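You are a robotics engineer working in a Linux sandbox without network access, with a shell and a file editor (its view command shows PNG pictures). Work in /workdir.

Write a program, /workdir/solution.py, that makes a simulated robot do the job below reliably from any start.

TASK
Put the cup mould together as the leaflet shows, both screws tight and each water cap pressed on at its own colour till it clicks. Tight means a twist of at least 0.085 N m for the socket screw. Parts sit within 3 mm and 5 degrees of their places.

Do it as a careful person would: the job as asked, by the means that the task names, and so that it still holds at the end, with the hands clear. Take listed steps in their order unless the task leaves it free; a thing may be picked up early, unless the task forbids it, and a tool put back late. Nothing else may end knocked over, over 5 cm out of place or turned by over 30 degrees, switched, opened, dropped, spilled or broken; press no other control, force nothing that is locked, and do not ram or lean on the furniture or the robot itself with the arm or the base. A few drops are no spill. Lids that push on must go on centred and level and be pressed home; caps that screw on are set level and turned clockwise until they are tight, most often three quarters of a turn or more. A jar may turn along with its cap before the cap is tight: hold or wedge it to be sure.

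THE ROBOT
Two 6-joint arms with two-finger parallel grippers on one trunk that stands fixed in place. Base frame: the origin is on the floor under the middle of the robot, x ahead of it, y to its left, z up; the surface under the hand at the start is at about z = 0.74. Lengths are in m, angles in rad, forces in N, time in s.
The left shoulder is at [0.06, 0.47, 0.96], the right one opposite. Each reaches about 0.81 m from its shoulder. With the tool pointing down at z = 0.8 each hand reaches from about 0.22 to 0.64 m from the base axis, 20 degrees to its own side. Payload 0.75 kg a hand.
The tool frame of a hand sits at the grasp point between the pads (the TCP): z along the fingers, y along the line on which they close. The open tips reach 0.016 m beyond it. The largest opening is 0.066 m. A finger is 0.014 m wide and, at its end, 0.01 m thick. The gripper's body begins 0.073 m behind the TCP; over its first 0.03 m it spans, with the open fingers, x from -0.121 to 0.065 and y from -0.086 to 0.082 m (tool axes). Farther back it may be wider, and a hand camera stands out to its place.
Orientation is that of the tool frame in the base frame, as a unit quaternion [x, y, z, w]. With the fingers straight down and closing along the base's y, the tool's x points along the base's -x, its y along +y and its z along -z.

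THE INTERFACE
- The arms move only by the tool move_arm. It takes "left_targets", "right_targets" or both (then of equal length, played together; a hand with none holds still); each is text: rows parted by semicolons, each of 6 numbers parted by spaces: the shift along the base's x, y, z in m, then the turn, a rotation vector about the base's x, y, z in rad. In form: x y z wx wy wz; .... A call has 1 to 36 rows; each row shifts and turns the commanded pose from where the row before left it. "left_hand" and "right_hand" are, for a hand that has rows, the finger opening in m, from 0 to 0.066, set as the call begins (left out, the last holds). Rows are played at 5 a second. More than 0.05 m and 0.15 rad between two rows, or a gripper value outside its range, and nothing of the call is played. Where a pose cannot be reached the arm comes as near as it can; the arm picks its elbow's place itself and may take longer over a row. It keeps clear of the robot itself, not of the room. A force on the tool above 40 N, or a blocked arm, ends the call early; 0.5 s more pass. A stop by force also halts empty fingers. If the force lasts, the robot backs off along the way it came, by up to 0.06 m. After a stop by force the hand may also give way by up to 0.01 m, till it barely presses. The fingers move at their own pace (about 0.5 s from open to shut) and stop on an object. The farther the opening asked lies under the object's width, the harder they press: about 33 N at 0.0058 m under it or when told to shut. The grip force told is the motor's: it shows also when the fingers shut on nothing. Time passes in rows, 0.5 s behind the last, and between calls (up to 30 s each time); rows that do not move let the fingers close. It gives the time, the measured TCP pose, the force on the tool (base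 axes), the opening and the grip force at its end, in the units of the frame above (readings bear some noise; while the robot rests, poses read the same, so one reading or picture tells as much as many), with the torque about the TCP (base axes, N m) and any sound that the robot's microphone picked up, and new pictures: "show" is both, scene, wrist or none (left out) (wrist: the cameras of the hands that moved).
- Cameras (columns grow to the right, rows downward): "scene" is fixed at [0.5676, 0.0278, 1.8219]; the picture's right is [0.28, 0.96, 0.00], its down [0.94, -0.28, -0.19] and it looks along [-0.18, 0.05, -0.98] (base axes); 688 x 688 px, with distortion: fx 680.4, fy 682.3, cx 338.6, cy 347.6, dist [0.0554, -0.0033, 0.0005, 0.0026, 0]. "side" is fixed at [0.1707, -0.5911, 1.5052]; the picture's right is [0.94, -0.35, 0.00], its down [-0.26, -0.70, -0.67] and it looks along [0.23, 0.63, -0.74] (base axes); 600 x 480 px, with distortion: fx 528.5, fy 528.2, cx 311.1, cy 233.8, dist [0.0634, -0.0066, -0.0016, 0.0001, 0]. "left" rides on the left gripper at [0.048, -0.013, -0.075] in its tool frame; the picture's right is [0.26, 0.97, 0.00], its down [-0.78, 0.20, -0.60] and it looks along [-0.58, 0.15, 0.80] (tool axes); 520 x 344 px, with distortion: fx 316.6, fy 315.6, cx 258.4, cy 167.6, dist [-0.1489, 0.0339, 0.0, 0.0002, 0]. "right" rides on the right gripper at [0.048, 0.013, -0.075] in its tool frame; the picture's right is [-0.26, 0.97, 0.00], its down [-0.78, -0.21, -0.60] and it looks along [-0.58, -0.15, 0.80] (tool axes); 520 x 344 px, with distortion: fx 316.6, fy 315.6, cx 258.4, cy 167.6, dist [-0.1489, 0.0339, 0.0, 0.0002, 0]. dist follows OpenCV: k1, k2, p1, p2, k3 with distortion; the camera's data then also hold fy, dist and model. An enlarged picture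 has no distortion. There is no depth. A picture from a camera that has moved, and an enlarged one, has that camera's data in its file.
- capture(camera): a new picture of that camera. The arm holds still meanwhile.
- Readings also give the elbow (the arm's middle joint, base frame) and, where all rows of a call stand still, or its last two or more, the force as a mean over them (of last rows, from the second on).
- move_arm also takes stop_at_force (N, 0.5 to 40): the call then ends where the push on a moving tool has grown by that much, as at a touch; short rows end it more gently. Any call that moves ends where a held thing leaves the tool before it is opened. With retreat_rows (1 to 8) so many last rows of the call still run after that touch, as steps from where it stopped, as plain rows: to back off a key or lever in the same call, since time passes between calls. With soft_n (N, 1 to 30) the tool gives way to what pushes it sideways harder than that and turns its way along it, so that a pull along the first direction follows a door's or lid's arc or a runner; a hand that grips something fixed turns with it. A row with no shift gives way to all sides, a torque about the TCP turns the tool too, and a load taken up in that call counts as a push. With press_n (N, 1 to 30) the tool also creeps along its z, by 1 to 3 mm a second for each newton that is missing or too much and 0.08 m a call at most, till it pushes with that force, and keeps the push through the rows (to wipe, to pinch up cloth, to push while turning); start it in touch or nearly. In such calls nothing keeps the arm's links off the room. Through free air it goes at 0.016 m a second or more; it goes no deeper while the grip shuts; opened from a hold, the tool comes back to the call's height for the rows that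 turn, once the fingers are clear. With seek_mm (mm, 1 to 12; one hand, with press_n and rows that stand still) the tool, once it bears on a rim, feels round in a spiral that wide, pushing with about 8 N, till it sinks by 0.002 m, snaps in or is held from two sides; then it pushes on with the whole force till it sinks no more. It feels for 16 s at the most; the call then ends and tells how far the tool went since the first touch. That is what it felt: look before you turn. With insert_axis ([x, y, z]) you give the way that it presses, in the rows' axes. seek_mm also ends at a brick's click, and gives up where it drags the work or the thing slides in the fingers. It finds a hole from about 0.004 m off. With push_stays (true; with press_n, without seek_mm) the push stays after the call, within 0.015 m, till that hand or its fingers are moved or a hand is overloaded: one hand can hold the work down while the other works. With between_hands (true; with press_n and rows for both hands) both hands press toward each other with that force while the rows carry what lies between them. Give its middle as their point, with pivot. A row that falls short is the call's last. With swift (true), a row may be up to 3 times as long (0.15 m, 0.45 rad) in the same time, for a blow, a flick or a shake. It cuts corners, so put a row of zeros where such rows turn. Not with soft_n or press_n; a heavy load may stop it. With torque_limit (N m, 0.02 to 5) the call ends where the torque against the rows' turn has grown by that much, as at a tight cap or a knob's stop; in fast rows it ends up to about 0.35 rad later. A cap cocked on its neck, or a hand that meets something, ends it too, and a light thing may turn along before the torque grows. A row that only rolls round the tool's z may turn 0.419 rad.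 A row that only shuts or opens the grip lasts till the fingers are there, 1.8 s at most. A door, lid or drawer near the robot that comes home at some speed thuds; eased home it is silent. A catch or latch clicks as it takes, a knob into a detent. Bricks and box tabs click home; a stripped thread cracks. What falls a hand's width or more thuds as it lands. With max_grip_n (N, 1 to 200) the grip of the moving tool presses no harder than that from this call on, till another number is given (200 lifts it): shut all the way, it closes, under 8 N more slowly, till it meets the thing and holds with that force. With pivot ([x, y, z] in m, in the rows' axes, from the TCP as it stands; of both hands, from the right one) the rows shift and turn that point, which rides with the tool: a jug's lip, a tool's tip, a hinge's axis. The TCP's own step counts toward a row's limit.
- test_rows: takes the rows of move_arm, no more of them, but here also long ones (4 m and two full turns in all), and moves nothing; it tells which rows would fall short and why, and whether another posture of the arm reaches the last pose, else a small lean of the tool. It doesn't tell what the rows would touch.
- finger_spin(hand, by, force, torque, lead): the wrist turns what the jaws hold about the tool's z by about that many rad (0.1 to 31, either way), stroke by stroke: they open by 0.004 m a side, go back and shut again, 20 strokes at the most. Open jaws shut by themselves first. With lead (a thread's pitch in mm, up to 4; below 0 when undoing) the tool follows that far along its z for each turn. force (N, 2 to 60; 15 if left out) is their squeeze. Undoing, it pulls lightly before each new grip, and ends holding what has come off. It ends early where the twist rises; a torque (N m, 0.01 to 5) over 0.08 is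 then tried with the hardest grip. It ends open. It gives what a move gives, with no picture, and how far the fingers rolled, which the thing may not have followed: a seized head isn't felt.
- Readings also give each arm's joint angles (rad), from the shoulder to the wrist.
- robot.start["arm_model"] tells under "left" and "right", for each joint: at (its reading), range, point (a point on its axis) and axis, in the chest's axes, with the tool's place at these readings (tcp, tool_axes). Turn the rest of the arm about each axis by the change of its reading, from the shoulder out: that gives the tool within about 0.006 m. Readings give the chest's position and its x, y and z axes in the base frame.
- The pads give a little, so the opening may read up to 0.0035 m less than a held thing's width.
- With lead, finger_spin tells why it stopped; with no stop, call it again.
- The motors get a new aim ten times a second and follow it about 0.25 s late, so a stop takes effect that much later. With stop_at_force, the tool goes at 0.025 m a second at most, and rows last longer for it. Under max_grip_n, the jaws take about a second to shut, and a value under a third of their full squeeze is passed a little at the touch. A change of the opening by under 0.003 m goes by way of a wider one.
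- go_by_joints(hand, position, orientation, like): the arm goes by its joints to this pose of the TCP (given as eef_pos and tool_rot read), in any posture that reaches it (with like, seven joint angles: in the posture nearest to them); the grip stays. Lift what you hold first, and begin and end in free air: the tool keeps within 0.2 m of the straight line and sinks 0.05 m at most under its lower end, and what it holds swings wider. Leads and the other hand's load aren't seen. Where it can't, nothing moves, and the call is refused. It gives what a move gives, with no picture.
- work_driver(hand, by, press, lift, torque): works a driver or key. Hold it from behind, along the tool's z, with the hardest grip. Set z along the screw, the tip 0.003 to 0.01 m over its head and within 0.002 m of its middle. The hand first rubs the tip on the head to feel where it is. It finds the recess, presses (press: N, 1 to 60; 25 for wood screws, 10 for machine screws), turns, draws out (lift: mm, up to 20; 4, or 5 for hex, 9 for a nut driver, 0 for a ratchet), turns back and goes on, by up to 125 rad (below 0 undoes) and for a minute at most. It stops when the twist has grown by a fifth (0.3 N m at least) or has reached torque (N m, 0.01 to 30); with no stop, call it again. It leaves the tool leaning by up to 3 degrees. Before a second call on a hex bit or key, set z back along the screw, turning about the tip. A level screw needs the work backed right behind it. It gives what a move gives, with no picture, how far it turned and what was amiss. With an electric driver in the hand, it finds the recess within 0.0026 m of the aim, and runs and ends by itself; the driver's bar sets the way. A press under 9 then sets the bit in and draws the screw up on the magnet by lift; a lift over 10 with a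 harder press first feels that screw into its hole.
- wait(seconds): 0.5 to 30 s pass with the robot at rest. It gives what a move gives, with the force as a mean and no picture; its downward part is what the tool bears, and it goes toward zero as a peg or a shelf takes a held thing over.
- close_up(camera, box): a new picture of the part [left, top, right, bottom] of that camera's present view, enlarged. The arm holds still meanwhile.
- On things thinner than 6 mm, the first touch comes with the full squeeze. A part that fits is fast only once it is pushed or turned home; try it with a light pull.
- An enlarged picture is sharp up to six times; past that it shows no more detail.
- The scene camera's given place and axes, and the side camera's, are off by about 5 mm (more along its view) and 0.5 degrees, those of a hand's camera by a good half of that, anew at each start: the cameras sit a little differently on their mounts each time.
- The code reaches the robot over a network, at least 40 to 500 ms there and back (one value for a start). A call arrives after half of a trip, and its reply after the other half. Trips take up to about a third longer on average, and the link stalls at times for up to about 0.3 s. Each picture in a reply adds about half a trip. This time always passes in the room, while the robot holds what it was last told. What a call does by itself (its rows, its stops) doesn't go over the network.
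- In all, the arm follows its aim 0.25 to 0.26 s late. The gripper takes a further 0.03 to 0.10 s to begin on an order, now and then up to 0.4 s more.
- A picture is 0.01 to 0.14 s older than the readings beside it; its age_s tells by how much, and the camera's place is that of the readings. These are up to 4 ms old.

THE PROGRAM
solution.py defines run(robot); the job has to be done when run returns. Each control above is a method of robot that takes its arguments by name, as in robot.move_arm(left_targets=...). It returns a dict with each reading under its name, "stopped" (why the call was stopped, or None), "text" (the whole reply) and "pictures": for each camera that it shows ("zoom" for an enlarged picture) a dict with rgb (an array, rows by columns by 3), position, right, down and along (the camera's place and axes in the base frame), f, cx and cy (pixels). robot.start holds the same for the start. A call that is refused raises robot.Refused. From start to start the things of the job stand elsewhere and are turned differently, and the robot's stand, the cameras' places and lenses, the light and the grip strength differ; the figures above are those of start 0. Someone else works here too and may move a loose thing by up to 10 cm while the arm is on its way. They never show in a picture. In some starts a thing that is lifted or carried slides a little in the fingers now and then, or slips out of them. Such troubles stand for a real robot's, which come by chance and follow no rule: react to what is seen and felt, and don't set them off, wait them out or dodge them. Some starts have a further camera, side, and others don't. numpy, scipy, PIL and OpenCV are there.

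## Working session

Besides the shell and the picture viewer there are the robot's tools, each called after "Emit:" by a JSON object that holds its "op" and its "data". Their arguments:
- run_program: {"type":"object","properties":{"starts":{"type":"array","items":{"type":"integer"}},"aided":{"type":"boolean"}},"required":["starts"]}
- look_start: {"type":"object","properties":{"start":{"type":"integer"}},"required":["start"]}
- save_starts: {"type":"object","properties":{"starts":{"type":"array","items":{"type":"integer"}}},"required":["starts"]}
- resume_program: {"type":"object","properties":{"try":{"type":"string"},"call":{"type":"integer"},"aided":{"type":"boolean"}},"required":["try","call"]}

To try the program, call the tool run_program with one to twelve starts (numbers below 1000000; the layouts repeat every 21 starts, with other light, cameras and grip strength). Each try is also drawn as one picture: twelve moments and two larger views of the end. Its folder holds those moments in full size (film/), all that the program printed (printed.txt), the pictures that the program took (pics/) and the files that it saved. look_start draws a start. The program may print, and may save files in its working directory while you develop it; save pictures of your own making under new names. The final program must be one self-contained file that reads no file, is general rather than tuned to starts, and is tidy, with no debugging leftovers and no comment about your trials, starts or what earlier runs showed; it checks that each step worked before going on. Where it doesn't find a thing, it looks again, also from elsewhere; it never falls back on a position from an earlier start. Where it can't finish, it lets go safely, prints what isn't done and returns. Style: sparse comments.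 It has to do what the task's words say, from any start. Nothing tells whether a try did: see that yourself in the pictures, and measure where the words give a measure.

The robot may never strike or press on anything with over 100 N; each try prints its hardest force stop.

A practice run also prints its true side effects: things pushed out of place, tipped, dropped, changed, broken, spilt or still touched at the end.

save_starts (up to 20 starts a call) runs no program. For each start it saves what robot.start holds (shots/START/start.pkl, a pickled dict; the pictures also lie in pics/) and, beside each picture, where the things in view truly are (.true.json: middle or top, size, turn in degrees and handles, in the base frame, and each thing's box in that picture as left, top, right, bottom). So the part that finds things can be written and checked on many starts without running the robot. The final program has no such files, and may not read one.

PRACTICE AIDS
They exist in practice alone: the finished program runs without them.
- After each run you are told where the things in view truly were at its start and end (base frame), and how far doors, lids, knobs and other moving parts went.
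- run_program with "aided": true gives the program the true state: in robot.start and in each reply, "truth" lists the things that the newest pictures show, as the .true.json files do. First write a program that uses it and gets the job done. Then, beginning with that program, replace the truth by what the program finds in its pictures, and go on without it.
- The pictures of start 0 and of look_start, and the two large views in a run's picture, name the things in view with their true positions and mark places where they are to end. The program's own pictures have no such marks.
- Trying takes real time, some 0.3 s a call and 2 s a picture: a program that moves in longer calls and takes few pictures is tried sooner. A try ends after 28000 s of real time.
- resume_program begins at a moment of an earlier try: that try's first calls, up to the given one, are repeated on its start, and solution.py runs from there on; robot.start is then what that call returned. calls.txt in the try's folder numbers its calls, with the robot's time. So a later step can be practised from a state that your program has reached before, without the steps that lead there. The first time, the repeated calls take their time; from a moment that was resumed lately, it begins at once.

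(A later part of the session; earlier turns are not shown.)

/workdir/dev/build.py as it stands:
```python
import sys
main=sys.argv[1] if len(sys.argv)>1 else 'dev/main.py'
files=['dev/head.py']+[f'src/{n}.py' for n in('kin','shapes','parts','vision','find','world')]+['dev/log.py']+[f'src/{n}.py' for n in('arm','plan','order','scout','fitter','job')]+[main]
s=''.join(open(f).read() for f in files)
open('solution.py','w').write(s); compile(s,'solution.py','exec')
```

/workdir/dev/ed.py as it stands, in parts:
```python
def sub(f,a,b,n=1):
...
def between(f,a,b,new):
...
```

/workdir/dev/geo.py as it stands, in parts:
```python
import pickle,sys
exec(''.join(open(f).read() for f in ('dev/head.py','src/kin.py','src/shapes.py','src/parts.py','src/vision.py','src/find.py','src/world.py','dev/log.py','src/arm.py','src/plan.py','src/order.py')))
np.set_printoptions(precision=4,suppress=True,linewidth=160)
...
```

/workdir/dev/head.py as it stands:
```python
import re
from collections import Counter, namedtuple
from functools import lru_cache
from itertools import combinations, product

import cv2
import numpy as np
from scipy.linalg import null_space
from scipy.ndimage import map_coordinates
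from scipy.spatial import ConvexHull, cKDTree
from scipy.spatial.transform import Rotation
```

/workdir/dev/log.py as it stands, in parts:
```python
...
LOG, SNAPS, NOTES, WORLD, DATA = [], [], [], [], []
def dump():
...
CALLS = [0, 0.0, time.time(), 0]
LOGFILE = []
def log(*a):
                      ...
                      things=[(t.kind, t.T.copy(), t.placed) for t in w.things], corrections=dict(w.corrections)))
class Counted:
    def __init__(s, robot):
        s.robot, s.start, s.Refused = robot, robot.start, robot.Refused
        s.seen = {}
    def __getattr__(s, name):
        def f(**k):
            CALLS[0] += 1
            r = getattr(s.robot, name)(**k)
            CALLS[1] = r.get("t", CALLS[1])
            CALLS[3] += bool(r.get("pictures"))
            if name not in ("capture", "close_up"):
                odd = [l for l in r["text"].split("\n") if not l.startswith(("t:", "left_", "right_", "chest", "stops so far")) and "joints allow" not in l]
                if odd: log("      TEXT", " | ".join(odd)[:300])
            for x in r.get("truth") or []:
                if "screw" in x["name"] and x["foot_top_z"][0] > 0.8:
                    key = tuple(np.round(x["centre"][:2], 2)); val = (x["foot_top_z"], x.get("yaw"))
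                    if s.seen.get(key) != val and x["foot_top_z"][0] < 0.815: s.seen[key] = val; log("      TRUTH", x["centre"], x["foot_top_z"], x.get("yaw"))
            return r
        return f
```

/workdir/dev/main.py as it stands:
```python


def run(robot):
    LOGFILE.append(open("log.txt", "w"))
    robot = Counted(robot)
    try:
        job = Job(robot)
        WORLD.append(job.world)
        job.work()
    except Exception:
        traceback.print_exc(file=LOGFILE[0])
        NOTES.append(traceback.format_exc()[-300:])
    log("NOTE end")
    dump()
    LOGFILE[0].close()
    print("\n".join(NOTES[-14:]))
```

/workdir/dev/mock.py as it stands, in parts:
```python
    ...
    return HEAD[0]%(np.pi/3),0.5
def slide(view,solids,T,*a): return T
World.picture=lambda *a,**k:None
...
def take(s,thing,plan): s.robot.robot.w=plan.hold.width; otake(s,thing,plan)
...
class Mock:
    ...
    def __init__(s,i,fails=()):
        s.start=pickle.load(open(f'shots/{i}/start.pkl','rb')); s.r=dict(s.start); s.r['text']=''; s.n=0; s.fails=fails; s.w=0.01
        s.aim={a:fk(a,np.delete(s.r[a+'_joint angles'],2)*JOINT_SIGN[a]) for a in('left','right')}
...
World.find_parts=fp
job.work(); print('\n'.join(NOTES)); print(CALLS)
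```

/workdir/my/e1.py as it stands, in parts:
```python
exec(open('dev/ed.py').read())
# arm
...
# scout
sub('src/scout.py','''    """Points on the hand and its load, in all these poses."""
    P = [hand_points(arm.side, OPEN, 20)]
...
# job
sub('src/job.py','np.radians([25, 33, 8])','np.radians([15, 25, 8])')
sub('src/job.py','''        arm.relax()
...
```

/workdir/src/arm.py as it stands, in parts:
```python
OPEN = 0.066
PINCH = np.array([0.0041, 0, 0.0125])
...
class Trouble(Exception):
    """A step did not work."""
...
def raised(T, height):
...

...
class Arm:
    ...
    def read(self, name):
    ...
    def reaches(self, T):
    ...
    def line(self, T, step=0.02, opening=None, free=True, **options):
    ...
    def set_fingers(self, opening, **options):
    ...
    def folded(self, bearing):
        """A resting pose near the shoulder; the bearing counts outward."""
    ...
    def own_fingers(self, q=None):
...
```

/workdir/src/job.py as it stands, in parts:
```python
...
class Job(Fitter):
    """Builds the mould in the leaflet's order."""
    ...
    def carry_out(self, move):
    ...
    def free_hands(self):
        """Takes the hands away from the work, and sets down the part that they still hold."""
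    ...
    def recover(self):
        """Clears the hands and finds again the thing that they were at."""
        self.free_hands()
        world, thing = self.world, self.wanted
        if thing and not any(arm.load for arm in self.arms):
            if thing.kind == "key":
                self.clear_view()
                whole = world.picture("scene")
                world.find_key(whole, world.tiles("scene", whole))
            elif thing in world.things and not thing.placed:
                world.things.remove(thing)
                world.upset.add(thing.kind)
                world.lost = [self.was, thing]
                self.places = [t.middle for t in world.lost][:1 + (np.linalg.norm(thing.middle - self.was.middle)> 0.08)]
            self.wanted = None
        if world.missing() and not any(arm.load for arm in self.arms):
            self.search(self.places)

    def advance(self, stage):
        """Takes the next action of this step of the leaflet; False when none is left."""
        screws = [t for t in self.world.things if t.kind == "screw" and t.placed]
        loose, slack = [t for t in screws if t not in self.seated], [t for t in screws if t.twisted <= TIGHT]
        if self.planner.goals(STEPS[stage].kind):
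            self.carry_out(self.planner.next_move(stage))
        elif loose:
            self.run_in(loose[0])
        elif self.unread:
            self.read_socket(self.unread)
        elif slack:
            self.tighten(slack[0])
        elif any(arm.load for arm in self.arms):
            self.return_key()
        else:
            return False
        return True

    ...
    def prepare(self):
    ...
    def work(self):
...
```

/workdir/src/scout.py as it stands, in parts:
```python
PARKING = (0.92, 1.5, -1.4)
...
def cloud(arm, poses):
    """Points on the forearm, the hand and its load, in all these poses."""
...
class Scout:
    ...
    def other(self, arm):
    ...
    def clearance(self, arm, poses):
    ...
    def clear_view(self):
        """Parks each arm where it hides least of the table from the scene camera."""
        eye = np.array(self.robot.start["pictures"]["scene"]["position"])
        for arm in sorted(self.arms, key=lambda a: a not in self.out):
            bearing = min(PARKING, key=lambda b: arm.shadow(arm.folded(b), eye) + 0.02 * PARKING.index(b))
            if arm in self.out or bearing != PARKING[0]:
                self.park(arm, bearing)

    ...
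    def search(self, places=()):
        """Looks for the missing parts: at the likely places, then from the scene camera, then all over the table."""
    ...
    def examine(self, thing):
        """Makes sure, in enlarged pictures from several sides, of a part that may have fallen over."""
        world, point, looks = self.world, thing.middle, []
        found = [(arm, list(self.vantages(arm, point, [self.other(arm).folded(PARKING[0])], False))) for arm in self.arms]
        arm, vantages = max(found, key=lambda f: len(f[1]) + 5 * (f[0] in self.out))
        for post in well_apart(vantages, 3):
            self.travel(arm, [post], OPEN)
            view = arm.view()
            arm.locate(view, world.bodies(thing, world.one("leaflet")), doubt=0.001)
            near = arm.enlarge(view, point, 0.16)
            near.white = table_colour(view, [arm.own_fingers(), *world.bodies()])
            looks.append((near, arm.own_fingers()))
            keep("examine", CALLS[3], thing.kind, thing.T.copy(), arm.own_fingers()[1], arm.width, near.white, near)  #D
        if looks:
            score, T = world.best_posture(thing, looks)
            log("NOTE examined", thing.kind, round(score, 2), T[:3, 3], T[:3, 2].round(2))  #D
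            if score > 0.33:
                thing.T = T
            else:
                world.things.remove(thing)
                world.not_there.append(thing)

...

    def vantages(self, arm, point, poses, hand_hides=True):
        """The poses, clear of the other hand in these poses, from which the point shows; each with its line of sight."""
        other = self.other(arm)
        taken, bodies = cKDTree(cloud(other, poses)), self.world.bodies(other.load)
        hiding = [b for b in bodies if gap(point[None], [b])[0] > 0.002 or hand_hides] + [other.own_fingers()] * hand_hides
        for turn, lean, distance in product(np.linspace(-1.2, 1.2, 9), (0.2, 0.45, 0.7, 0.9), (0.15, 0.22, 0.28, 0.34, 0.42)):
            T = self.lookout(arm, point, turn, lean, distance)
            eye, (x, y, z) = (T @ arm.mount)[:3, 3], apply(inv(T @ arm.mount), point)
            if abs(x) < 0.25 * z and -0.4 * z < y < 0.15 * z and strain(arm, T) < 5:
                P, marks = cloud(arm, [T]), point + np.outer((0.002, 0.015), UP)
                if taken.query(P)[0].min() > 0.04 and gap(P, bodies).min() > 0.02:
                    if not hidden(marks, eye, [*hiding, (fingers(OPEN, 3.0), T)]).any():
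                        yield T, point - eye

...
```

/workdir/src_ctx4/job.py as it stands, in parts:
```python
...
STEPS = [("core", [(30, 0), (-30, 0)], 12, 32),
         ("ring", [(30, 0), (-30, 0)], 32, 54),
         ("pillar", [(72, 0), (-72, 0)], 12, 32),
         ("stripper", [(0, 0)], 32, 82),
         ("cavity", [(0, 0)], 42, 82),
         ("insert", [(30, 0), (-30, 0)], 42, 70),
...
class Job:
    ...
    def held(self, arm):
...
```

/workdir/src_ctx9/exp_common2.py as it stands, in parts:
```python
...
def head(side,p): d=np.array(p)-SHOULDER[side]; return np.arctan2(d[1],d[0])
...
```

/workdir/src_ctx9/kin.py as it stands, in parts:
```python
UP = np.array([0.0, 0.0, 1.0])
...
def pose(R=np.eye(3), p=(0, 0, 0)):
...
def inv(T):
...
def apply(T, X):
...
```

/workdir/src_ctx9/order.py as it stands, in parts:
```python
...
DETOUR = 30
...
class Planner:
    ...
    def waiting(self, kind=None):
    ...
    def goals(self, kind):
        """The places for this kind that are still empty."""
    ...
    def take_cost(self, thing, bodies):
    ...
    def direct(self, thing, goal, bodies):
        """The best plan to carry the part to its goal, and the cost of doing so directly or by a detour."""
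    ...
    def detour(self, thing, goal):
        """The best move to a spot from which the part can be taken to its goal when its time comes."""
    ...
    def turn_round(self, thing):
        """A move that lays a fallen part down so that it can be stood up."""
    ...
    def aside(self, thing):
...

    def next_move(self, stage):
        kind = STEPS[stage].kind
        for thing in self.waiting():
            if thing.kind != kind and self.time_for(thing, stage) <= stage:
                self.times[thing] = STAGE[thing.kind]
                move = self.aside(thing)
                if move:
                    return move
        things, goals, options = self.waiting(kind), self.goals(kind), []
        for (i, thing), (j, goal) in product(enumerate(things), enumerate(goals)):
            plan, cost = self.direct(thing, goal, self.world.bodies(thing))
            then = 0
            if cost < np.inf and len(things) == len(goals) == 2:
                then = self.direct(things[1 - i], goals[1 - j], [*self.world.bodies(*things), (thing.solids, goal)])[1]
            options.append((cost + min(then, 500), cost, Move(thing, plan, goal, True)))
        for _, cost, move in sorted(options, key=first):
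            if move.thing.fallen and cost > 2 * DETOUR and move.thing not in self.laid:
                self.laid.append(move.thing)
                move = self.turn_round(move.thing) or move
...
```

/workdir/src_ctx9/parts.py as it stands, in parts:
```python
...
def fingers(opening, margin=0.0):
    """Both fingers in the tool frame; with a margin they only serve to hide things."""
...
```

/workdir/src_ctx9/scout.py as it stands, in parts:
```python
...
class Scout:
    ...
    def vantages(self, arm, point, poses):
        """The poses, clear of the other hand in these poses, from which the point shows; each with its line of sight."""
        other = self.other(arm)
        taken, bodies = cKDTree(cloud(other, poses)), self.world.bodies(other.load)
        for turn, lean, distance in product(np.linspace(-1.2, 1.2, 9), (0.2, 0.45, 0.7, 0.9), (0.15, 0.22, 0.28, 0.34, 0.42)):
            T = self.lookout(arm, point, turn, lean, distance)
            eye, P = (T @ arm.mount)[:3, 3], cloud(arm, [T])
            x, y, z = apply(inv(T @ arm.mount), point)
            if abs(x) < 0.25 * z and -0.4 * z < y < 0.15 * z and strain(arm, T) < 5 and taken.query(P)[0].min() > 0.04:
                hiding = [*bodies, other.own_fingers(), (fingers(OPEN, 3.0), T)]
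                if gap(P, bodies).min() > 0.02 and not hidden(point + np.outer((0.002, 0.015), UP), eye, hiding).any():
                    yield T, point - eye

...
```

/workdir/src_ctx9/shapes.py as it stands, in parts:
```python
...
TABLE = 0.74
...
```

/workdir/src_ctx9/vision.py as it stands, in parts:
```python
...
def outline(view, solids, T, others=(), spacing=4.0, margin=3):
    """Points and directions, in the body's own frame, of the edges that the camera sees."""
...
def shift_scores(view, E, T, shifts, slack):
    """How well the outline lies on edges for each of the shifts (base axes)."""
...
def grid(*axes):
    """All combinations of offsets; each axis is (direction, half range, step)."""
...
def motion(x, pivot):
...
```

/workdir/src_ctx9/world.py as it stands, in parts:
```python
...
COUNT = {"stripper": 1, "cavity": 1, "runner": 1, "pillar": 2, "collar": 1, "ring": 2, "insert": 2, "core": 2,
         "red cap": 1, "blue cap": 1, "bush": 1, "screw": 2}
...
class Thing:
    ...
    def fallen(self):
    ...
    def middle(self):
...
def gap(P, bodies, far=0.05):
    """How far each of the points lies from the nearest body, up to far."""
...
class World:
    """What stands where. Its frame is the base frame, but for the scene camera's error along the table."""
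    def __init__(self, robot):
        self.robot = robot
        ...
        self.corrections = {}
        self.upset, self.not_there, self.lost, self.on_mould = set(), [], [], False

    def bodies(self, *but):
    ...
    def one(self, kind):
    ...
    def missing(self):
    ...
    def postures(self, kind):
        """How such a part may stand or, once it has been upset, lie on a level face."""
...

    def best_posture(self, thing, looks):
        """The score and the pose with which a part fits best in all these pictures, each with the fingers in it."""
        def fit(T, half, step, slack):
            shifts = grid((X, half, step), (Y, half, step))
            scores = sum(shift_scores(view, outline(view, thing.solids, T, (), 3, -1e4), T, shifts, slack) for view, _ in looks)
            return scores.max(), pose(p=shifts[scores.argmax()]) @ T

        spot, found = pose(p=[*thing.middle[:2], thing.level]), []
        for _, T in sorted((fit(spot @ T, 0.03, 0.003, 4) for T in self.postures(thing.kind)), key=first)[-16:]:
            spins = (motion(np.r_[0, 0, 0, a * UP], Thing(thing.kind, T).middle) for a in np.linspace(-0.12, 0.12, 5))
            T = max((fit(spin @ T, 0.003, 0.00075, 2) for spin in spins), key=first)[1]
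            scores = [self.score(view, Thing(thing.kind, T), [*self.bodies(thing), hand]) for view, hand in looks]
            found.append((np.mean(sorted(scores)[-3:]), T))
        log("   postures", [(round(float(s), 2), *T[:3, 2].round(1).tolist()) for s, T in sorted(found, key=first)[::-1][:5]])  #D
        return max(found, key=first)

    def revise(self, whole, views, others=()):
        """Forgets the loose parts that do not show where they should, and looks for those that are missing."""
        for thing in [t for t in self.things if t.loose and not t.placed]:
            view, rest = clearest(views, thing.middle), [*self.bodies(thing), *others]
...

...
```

```bash
cd /workdir; cat > my/e2.py <<'EOF'
exec(open('dev/ed.py').read())
sub('dev/head.py','from functools import lru_cache','from functools import lru_cache, partial')
sub('src/scout.py','def vantages(self, arm, point, poses, hand_hides=True):','def vantages(self, arm, point, poses, but=None):')
sub('src/scout.py','''        taken, bodies = cKDTree(cloud(other, poses)), self.world.bodies(other.load)
        hiding = [b for b in bodies if gap(point[None], [b])[0] > 0.002 or hand_hides] + [other.own_fingers()] * hand_hides
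''','''        taken, bodies = cKDTree(cloud(other, poses)), self.world.bodies(other.load, but)
''')
sub('src/scout.py','[*hiding, (fingers(OPEN, 3.0), T)]','[*bodies, other.own_fingers(), (fingers(OPEN, 3.0), T)]')
sub('src/scout.py','[self.other(arm).folded(PARKING[0])], False)','[self.other(arm).folded(PARKING[0])], thing)')
sub('src/scout.py','''            log("NOTE examined", thing.kind, round(score, 2), T[:3, 3], T[:3, 2].round(2))  #D
''','''            log("NOTE examined", thing.kind, round(score, 2), Thing(thing.kind, T).middle, T[:3, 2].round(2))  #D
            tell_truth(thing.kind)  #D
''')
between('src/world.py','    def best_posture(','    def revise(','''    def best_posture(self, thing, looks):
        """The score and the pose with which a part fits best in all these pictures, each with the fingers in it."""
        def fit(T, half, step, slack):
            shifts = grid((X, half, step), (Y, half, step))
            scores = sum(shift_scores(view, outline(view, thing.solids, T, (), 8, -1e4), T, shifts, slack) for view, _ in looks)
            return scores.max(), pose(p=shifts[scores.argmax()]) @ T

        def score(T, view, others):
            return self.score(view, Thing(thing.kind, slide(view, thing.solids, T, others, 4)), others)

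        spot, found = pose(p=[*thing.middle[:2], thing.level]), []
        for _, T in sorted((fit(spot @ T, 0.03, 0.003, 10) for T in self.postures(thing.kind)), key=first)[-12:]:
            spins = (motion(np.r_[0, 0, 0, a * UP], Thing(thing.kind, T).middle) for a in np.linspace(-0.12, 0.12, 5))
            T = max((fit(spin @ T, 0.003, 0.00075, 4) for spin in spins), key=first)[1]
            found.append((np.mean([score(T, view, [*self.bodies(thing), hand]) for view, hand in looks]), T))
        log("   postures", [(round(float(s), 2), *T[:3, 2].round(1).tolist()) for s, T in sorted(found, key=first)[::-1][:5]])  #D
        return max(found, key=first)

''')
sub('src/world.py','self.on_mould = set(), [], [], False','self.on_mould = set(), [], [], True')
sub('src/job.py','''                self.places = [t.middle for t in world.lost][:1 + (np.linalg.norm(thing.middle - self.was.middle)> 0.08)]
''','''                world.on_mould = gap(np.r_[thing.middle[:2], TABLE][None], [world.one("base").body])[0] < 0.02
                self.places = [t.middle for t in world.lost][:1 + (np.linalg.norm(thing.middle - self.was.middle) > 0.08)]
''')
sub('src/job.py','''            self.search(self.places)
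''','''            self.search(self.places)
            world.on_mould = True
''')
sub('src/job.py','''        if self.planner.goals(STEPS[stage].kind):
            self.carry_out(self.planner.next_move(stage))
''','''        if self.planner.goals(STEPS[stage].kind):
            self.carry_out(self.next_move(stage))
''')
sub('src/job.py','''    def advance(self, stage):''','''    def next_move(self, stage):
        """Where there seems to be no way to a part, its place is doubted."""
        try:
            return self.planner.next_move(stage)
        except Trouble:
            for thing in self.planner.waiting(STEPS[stage].kind)[-1:]:
                self.wanted = self.was = thing
                self.world.not_there.append(thing)
            raise

    def advance(self, stage):''')
sub('dev/log.py','''class Counted:''','''TRUTH = {}
def tell_truth(kind):
    for x in TRUTH.get("last", []):
        if {"collar": "locating", "ring": "stripper ring", "red cap": "red water", "blue cap": "blue water"}.get(kind, kind) in x["name"]:
            log("      TRUE", {k: v for k, v in x.items() if k not in ("box", "handles")})
class Late(Exception): pass
class Counted:''')
sub('dev/log.py','''            r = getattr(s.robot, name)(**k)
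''','''            if time.time() - CALLS[2] > 4500: raise Late()
            r = getattr(s.robot, name)(**k)
            if r.get("truth"): TRUTH["last"] = r["truth"]
''')
import pickle
ids={i:[round(v,4) for v in pickle.load(open(f'shots/{i}/start.pkl','rb'))['pictures']['scene']['position']] for i in range(20)}
open('dev/x_drop.py','w').write('''

IDS = %r
EXPERIMENTS = {0: ["screw", "core", "insert", "bush", "pillar", "blue cap", "screw"], 2: ["insert", "screw", "pillar", "blue cap", "core", "bush"],
               3: ["core", "pillar", "bush", "screw", "insert", "red cap"], 10: ["pillar", "bush", "screw", "core", "red cap", "insert"],
               14: ["bush", "blue cap", "insert", "screw", "pillar", "core"]}


def drop(job, kind):
    planner, world = job.planner, job.world
    thing = min((t for t in planner.waiting(kind) if not t.fallen), key=lambda t: planner.take_cost(t, world.bodies(t)))
    plan = planner.direct(thing, planner.goals(kind)[0], world.bodies(thing))[0]
    if plan.cost > 40:
        plan = planner.aside(thing).plan
    arm, was = plan.arm, Thing(kind, thing.T)
    job.wanted, job.was = thing, was
    job.take(thing, plan)
    tool = raised(was.T, 0.045 if kind == "pillar" else 0.035) @ inv(arm.grip)
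    sign = 1 if np.random.default_rng(CALLS[0]).random() < 0.5 else -1
    tilted = [motion(np.r_[0, 0, 0, s * 0.4 * tool[:3, 0]], apply(tool, PINCH)) @ tool for s in (sign, -sign)]
    tool = next((T for T in tilted if arm.reaches(T) and job.clearance(arm, [T]) > 0.004), tool)
    arm.line(tool, 0.015)
    thing.T, arm.load = arm.held(), None
    arm.set_fingers(0.066)
    arm.retreat = (0.02, 0)
    log("NOTE dropped", kind, was.T[:3, 3])


def stand_up(job, kind):
    planner, world = job.planner, job.world
    for attempt in range(4):
        try:
            job.recover()
            if kind in world.missing():
                raise Trouble("not found")
            while fallen := [t for t in planner.waiting(kind) if t.fallen]:
                thing, goal = fallen[0], planner.goals(kind)[0]
                plan, cost = planner.direct(thing, goal, world.bodies(thing))
                log("direct", round(plan.cost, 1), round(cost, 1))
                move = None
                if cost > 2 * DETOUR and thing not in planner.laid:
                    planner.laid.append(thing)
                    move = planner.turn_round(thing)
                    log("turn round", move and round(move.plan.cost, 1))
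                move = move or planner.detour(thing, goal)
                if not move:
                    log("NOTE no way", kind)
                    return
                job.carry_out(move)
                tell_truth(kind)
            log("NOTE stands", kind, attempt)
            return
        except Trouble as trouble:
            log("TROUBLE", trouble)
            tell_truth(kind)
            if str(trouble) == "not found":
                break
    job.free_hands()
    job.wanted = None
    COUNT[kind] = sum(t.kind == kind for t in world.things)


def run(robot):
    LOGFILE.append(open("log.txt", "w"))
    robot = Counted(robot)
    start = min(IDS, key=lambda i: np.linalg.norm(np.subtract(IDS[i], robot.start["pictures"]["scene"]["position"])))
    try:
        job = Job(robot)
        WORLD.append(job.world)
        if start in EXPERIMENTS:
            job.prepare()
            for kind in EXPERIMENTS[start]:
                if time.time() - CALLS[2] < 3300:
                    try:
                        drop(job, kind)
                    except (Trouble, ValueError, AttributeError) as trouble:
                        log("TROUBLE", trouble)
                    stand_up(job, kind)
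                    dump()
        else:
            job.work()
    except Exception:
        traceback.print_exc(file=LOGFILE[0])
        NOTES.append(traceback.format_exc()[-300:])
    log("NOTE end")
    dump()
    LOGFILE[0].close()
    print("\\n".join(NOTES[-10:]))
'''%ids)
EOF
python3 my/e2.py; export OMP_NUM_THREADS=1 OPENBLAS_NUM_THREADS=1; sed -i 's/^def slide(view,solids,T,\*a): return T/def slide(view,solids,T,*a): return T\ndef track(looks,solids,T): return T,0.6\ndef table_colour(*a): return np.ones(3)\nWorld.best_posture=lambda s,t,looks:(0.6,t.T)/' dev/mock.py; cat dev/geo.py | head -12; (time python3 dev/mock.py 5 60 131) 2>&1 | tail -30
```

```text
import pickle,sys
exec(''.join(open(f).read() for f in ('dev/head.py','src/kin.py','src/shapes.py','src/parts.py','src/vision.py','src/find.py','src/world.py','dev/log.py','src/arm.py','src/plan.py','src/order.py')))
np.set_printoptions(precision=4,suppress=True,linewidth=160)
def fitgen(view,solids,T,basis,others=(),reaches=(12,8,5,3,2,2,2)):
    for reach in reaches:
        E=outline(view,solids,T,others,3); uv,n=pixels_and_normals(view,E,T); d,w=nearest_edges(view,uv,n,reach)
        def mv(x): return pose(rot(x[3:])@T[:3,:3],T[:3,3]+x[:3])
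        J=np.stack([((pixels_and_normals(view,E,mv(np.eye(6)[b]*1e-5))[0]-uv)*n).sum(1)/1e-5 for b in basis],1)
        x=np.zeros(len(basis))
        for it in range(5):
            ww=w/(1+((d-J@x)/(reach/4))**2); x=np.linalg.lstsq(J*np.sqrt(ww)[:,None],d*np.sqrt(ww),rcond=None)[0]
        X=np.zeros(6); X[list(basis)]=x; T=mv(X)
[88 p28 171s 11r] TROUBLE the left arm was stopped: mock
[114 p38 248s 15r] NOTE examined ring 0.6 [0.409 0.287 0.745] [0. 0. 1.]
[192 p61 364s 27r] TROUBLE the left arm was stopped: mock
[214 p72 413s 32r] NOTE examined pillar 0.6 [0.647 0.28  0.779] [0. 0. 1.]
[484 p152 870s 59r] NOTE pecks screw runner 1
[520 p165 944s 62r] NOTE pecks screw runner 1
[595 p178 1124s 63r] NOTE seated 1470.0
[670 p191 1296s 64r] NOTE seated 1500.0
[715 p207 1397s 69r] NOTE pecks key screw 1
[724 p209 1423s 70r] NOTE twisted [ 0.  17.2 17.2] 0.5
[745 p218 1476s 72r] NOTE pecks key screw 1
[754 p220 1501s 73r] NOTE twisted [42.8 34.4 34.4] 0.5
[793 p233 1577s 76r] NOTE pecks key holder 1
[914, 1783.4000000000062, 1797880827.1284106, 268]

real	1m19.700s
user	1m11.646s
sys	0m4.777s
```

```bash
cd /workdir; export OMP_NUM_THREADS=1 OPENBLAS_NUM_THREADS=1; cat dev/s6.py; cat dev/s8.py; (time python3 dev/s6.py 0 13) 2>&1 | tail -50 | cut -c1-200
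```

```text
exec(open('dev/sn.py').read())
for st in sys.argv[1:]:
    run='020_start'+st; S=snaps(run); p0=min(S); ps=sorted(S)
    w=snapworld(S[p0]); old=[t for t in w.things if t.loose]; w.things=[t for t in w.things if not t.loose]
    C=w.corrections['scene']; whole=sceneview(run,1,C); tiles=[sceneview(run,p,C,whole.white) for p in range(3,p0)]
    t0=time.time(); L=[]; log=lambda *a:L.append(a); w.find_parts(whole,tiles)
    print(st,round(time.time()-t0),'s',w.missing(),[a[1] for a in L if 'spots' in a[0]],sorted((float(a[2]),a[1]) for a in L if 'found' in a[0])[:5])
    for t in w.things:
        if t.loose and not any(o.kind==t.kind and np.linalg.norm(o.middle-t.middle)<0.002 for o in old): print('  new',t.kind,t.T[:3,3])
exec(open('dev/sn.py').read())
run='020_start5'; S=snaps(run); w=snapworld(S[90]); w.upset={'insert'}
log0=log; log=lambda *a:None
V={p:handview(run,p,S,w) for p in (90,92,94,93)}; log=lambda *a:print(*a)
for ps in ((90,92,94),(90,94),(90,92),(92,94)):
    t=Thing('insert',pose(ry(np.pi),[0.404,-0.115,0.78])); t0=time.time()
    sc,T=w.best_posture(t,[(V[p][0],V[p][1].own_fingers()) for p in ps]); print(ps,round(sc,2),T[:3,3],round(time.time()-t0))
    if len(ps)==3: show([draw(V[p][0],[(t.solids,T)],4,(V[p][0].project(T[:3,3]),220)) for p in ps],3)
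0 22 s [] [172, 134] [(0.67, 'blue cap'), (0.69, 'runner'), (0.72, 'pillar'), (0.73, 'red cap'), (0.74, 'bush')]
13 30 s [] [199, 162] [(0.57, 'red cap'), (0.6, 'pillar'), (0.63, 'core'), (0.65, 'pillar'), (0.7, 'blue cap')]
  new screw [0.6695 0.1564 0.74  ]

real	0m53.196s
user	0m52.254s
sys	0m0.704s
```

```bash
cd /workdir; export OMP_NUM_THREADS=1 OPENBLAS_NUM_THREADS=1; python3 - <<'EOF'
s=open('dev/mock.py').read()
s=s.replace("job.work(); print","""exec(open('dev/x_drop.py').read())
RNG=np.random.default_rng(i)
def bp(s,t,looks):
    P=[T for T in s.postures(t.kind) if abs(T[2,2])<.9]
    return 0.6,pose(p=[*t.middle[:2],TABLE])@P[RNG.integers(len(P))]
World.best_posture=bp
job.prepare()
for kind in EXPERIMENTS[i]:
    drop(job,kind); stand_up(job,kind)
print""")
open('dev/mock2.py','w').write(s)
EOF
(time python3 dev/mock2.py 3) 2>&1 | tail -30; grep -v "^\[[^]]*\]    " my/mock.txt | cut -c1-230 | tail -40; python3 dev/s8.py 2>&1 | tail -12 | cut -c1-250
```

```text
[35 p12 89s 2r] NOTE dropped core [ 0.324 -0.276  0.74 ]
[64 p22 187s 7r] NOTE examined core 0.6 [ 0.324 -0.276  0.755] [ 0.26 -0.97  0.  ]
[107 p34 273s 10r] NOTE stands core 0
[130 p37 317s 11r] NOTE dropped pillar [0.597 0.08  0.744]
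[154 p48 374s 15r] NOTE examined pillar 0.6 [0.597 0.08  0.746] [0.87 0.5  0.  ]
[154 p48 374s 17r] NOTE no way pillar
[168 p51 408s 18r] NOTE dropped bush [ 0.417 -0.226  0.74 ]
[199 p62 504s 22r] NOTE examined bush 0.6 [ 0.4188 -0.2291  0.7505] [-0.45  0.78  0.44]
[222 p68 558s 24r] NOTE stands bush 0
[234 p71 586s 25r] NOTE dropped screw [ 0.549 -0.11   0.74 ]
[264 p82 683s 30r] NOTE examined screw 0.6 [ 0.5483 -0.1127  0.7443] [0.26 0.96 0.11]
[303 p94 751s 34r] NOTE stands screw 0
[314 p97 774s 35r] NOTE dropped insert [ 0.361 -0.214  0.74 ]
[344 p108 871s 39r] NOTE examined insert 0.6 [ 0.3588 -0.2103  0.759 ] [-0.5   0.87  0.  ]
[366 p114 921s 41r] NOTE stands insert 0
[377 p117 943s 43r] NOTE dropped red cap [0.39 0.03 0.74]
[404 p128 1025s 47r] NOTE examined red cap 0.6 [0.3903 0.0289 0.7509] [ 0.26 -0.97  0.  ]
[404 p128 1025s 48r] NOTE no way red cap
[404, 1024.7999999999988, 1797880991.6785042, 128]

real	0m48.573s
user	0m46.379s
sys	0m1.955s
[3 p0 16s 0r] missing []
[35 p12 89s 2r] NOTE dropped core [ 0.324 -0.276  0.74 ]
[64 p22 187s 7r] NOTE examined core 0.6 [ 0.324 -0.276  0.755] [ 0.26 -0.97  0.  ]
[64 p22 187s 7r] direct inf inf
[64 p22 187s 7r] turn round 1.2
[64 p22 187s 7r] core right 72.0 [(np.float64(0.6), np.float64(0.0), 0.044, 0.055, 0.035, 0.0), (np.float64(0.1), np.float64(0.0), 0.044, 0.055, 0.025, 0.0)] [ 0.317  -0.2499  0.755 ] [ 0.3   -0.167  0.755] False
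[87 p28 238s 8r] direct 14.3 14.3
[87 p28 238s 9r] core right 50.0 [(np.float64(0.1), np.float64(0.0), 0.044, 0.055, 0.025, 0.0), (np.float64(1.3), np.float64(-0.13), 0.044, 0.055, 0.025, 0.0)] [ 0.2999 -0.167   0.755 ] [0.3  0.06 0.74] False
[107 p34 273s 10r] NOTE stands core 0
[130 p37 317s 11r] NOTE dropped pillar [0.597 0.08  0.744]
[154 p48 374s 15r] NOTE examined pillar 0.6 [0.597 0.08  0.746] [0.87 0.5  0.  ]
[154 p48 374s 16r] direct inf inf
[154 p48 374s 16r] turn round None
[154 p48 374s 17r] NOTE no way pillar
[168 p51 408s 18r] NOTE dropped bush [ 0.417 -0.226  0.74 ]
[199 p62 504s 22r] NOTE examined bush 0.6 [ 0.4188 -0.2291  0.7505] [-0.45  0.78  0.44]
[199 p62 504s 22r] direct 8.8 8.8
[199 p62 504s 23r] bush right 54.0 [(np.float64(2.4), np.float64(0.0), 0.038, 0.055, 0.025, 0.0), (np.float64(2.0), np.float64(-0.65), 0.038, 0.055, 0.025, 0.0)] [ 0.4245 -0.239   0.7449] [ 0.3  -0.12  0.74] False
[222 p68 558s 24r] NOTE stands bush 0
[234 p71 586s 25r] NOTE dropped screw [ 0.549 -0.11   0.74 ]
[264 p82 683s 30r] NOTE examined screw 0.6 [ 0.5483 -0.1127  0.7443] [0.26 0.96 0.11]
[264 p82 683s 31r] direct inf inf
[264 p82 683s 31r] turn round 2.1
[264 p82 683s 31r] screw right 96.0 [(np.float64(1.0), np.float64(0.0), 0.024, 0.055, 0.025, 0.0), (np.float64(0.7), np.float64(0.0), 0.024, 0.055, 0.025, 0.0)] [ 0.5452 -0.1242  0.7429] [ 0.4296 -0.2704  0.7429] False
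[283 p88 715s 32r] direct 9.2 9.2
[283 p88 715s 33r] screw right 54.0 [(np.float64(1.0), np.float64(0.0), 0.024, 0.055, 0.025, 0.0), (np.float64(1.8), np.float64(-1.05), 0.024, 0.055, 0.025, 0.0)] [ 0.4296 -0.2705  0.7429] [ 0.5  -0.28  0.74] False
[303 p94 751s 34r] NOTE stands screw 0
[314 p97 774s 35r] NOTE dropped insert [ 0.361 -0.214  0.74 ]
[344 p108 871s 39r] NOTE examined insert 0.6 [ 0.3588 -0.2103  0.759 ] [-0.5   0.87  0.  ]
[344 p108 871s 39r] direct 5.2 5.2
[344 p108 871s 40r] insert right 46.0 [(np.float64(0.2), np.float64(0.0), 0.032, 0.055, 0.025, 0.0), (np.float64(0.9), np.float64(1.7), 0.032, 0.055, 0.064, 0.0)] [ 0.3688 -0.2276  0.759 ] [0.36 0.08 0.74] False
[366 p114 921s 41r] NOTE stands insert 0
[377 p117 943s 43r] NOTE dropped red cap [0.39 0.03 0.74]
[404 p128 1025s 47r] NOTE examined red cap 0.6 [0.3903 0.0289 0.7509] [ 0.26 -0.97  0.  ]
[404 p128 1025s 47r] direct inf inf
[404 p128 1025s 48r] turn round None
[404 p128 1025s 48r] NOTE no way red cap
   postures [(0.38, 1.0, 0.1, 0.0), (0.37, 1.0, 0.3, 0.0), (0.33, 0.9, 0.4, 0.0), (0.33, 0.0, 0.0, 1.0), (0.31, 0.1, -1.0, 0.0)]
(90, 92, 94) 0.38 [ 0.3847 -0.1324  0.759 ] 3
   postures [(0.45, -0.0, 0.0, -1.0), (0.4, 0.5, -0.6, -0.7), (0.39, 0.1, -1.0, 0.0), (0.37, 0.4, -0.9, 0.0), (0.36, 0.0, 0.0, 1.0)]
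(90, 94) 0.45 [ 0.401 -0.115  0.78 ] 2
   postures [(0.41, 1.0, 0.1, 0.0), (0.32, 0.9, 0.4, 0.0), (0.32, 0.9, 0.4, 0.0), (0.31, -0.9, -0.4, 0.0), (0.3, 0.0, 0.0, 1.0)]
(90, 92) 0.41 [ 0.3847 -0.1324  0.759 ] 2
   postures [(0.41, 1.0, 0.1, 0.0), (0.41, 1.0, 0.2, 0.0), (0.38, 0.9, 0.4, 0.0), (0.33, -1.0, -0.2, 0.0), (0.33, -1.0, -0.1, 0.0)]
(92, 94) 0.41 [ 0.384  -0.1324  0.759 ] 1
```

```bash
cd /workdir; python3 dev/build.py dev/x_drop.py; wc solution.py
```

```text
  2725  17426 137167 solution.py
```

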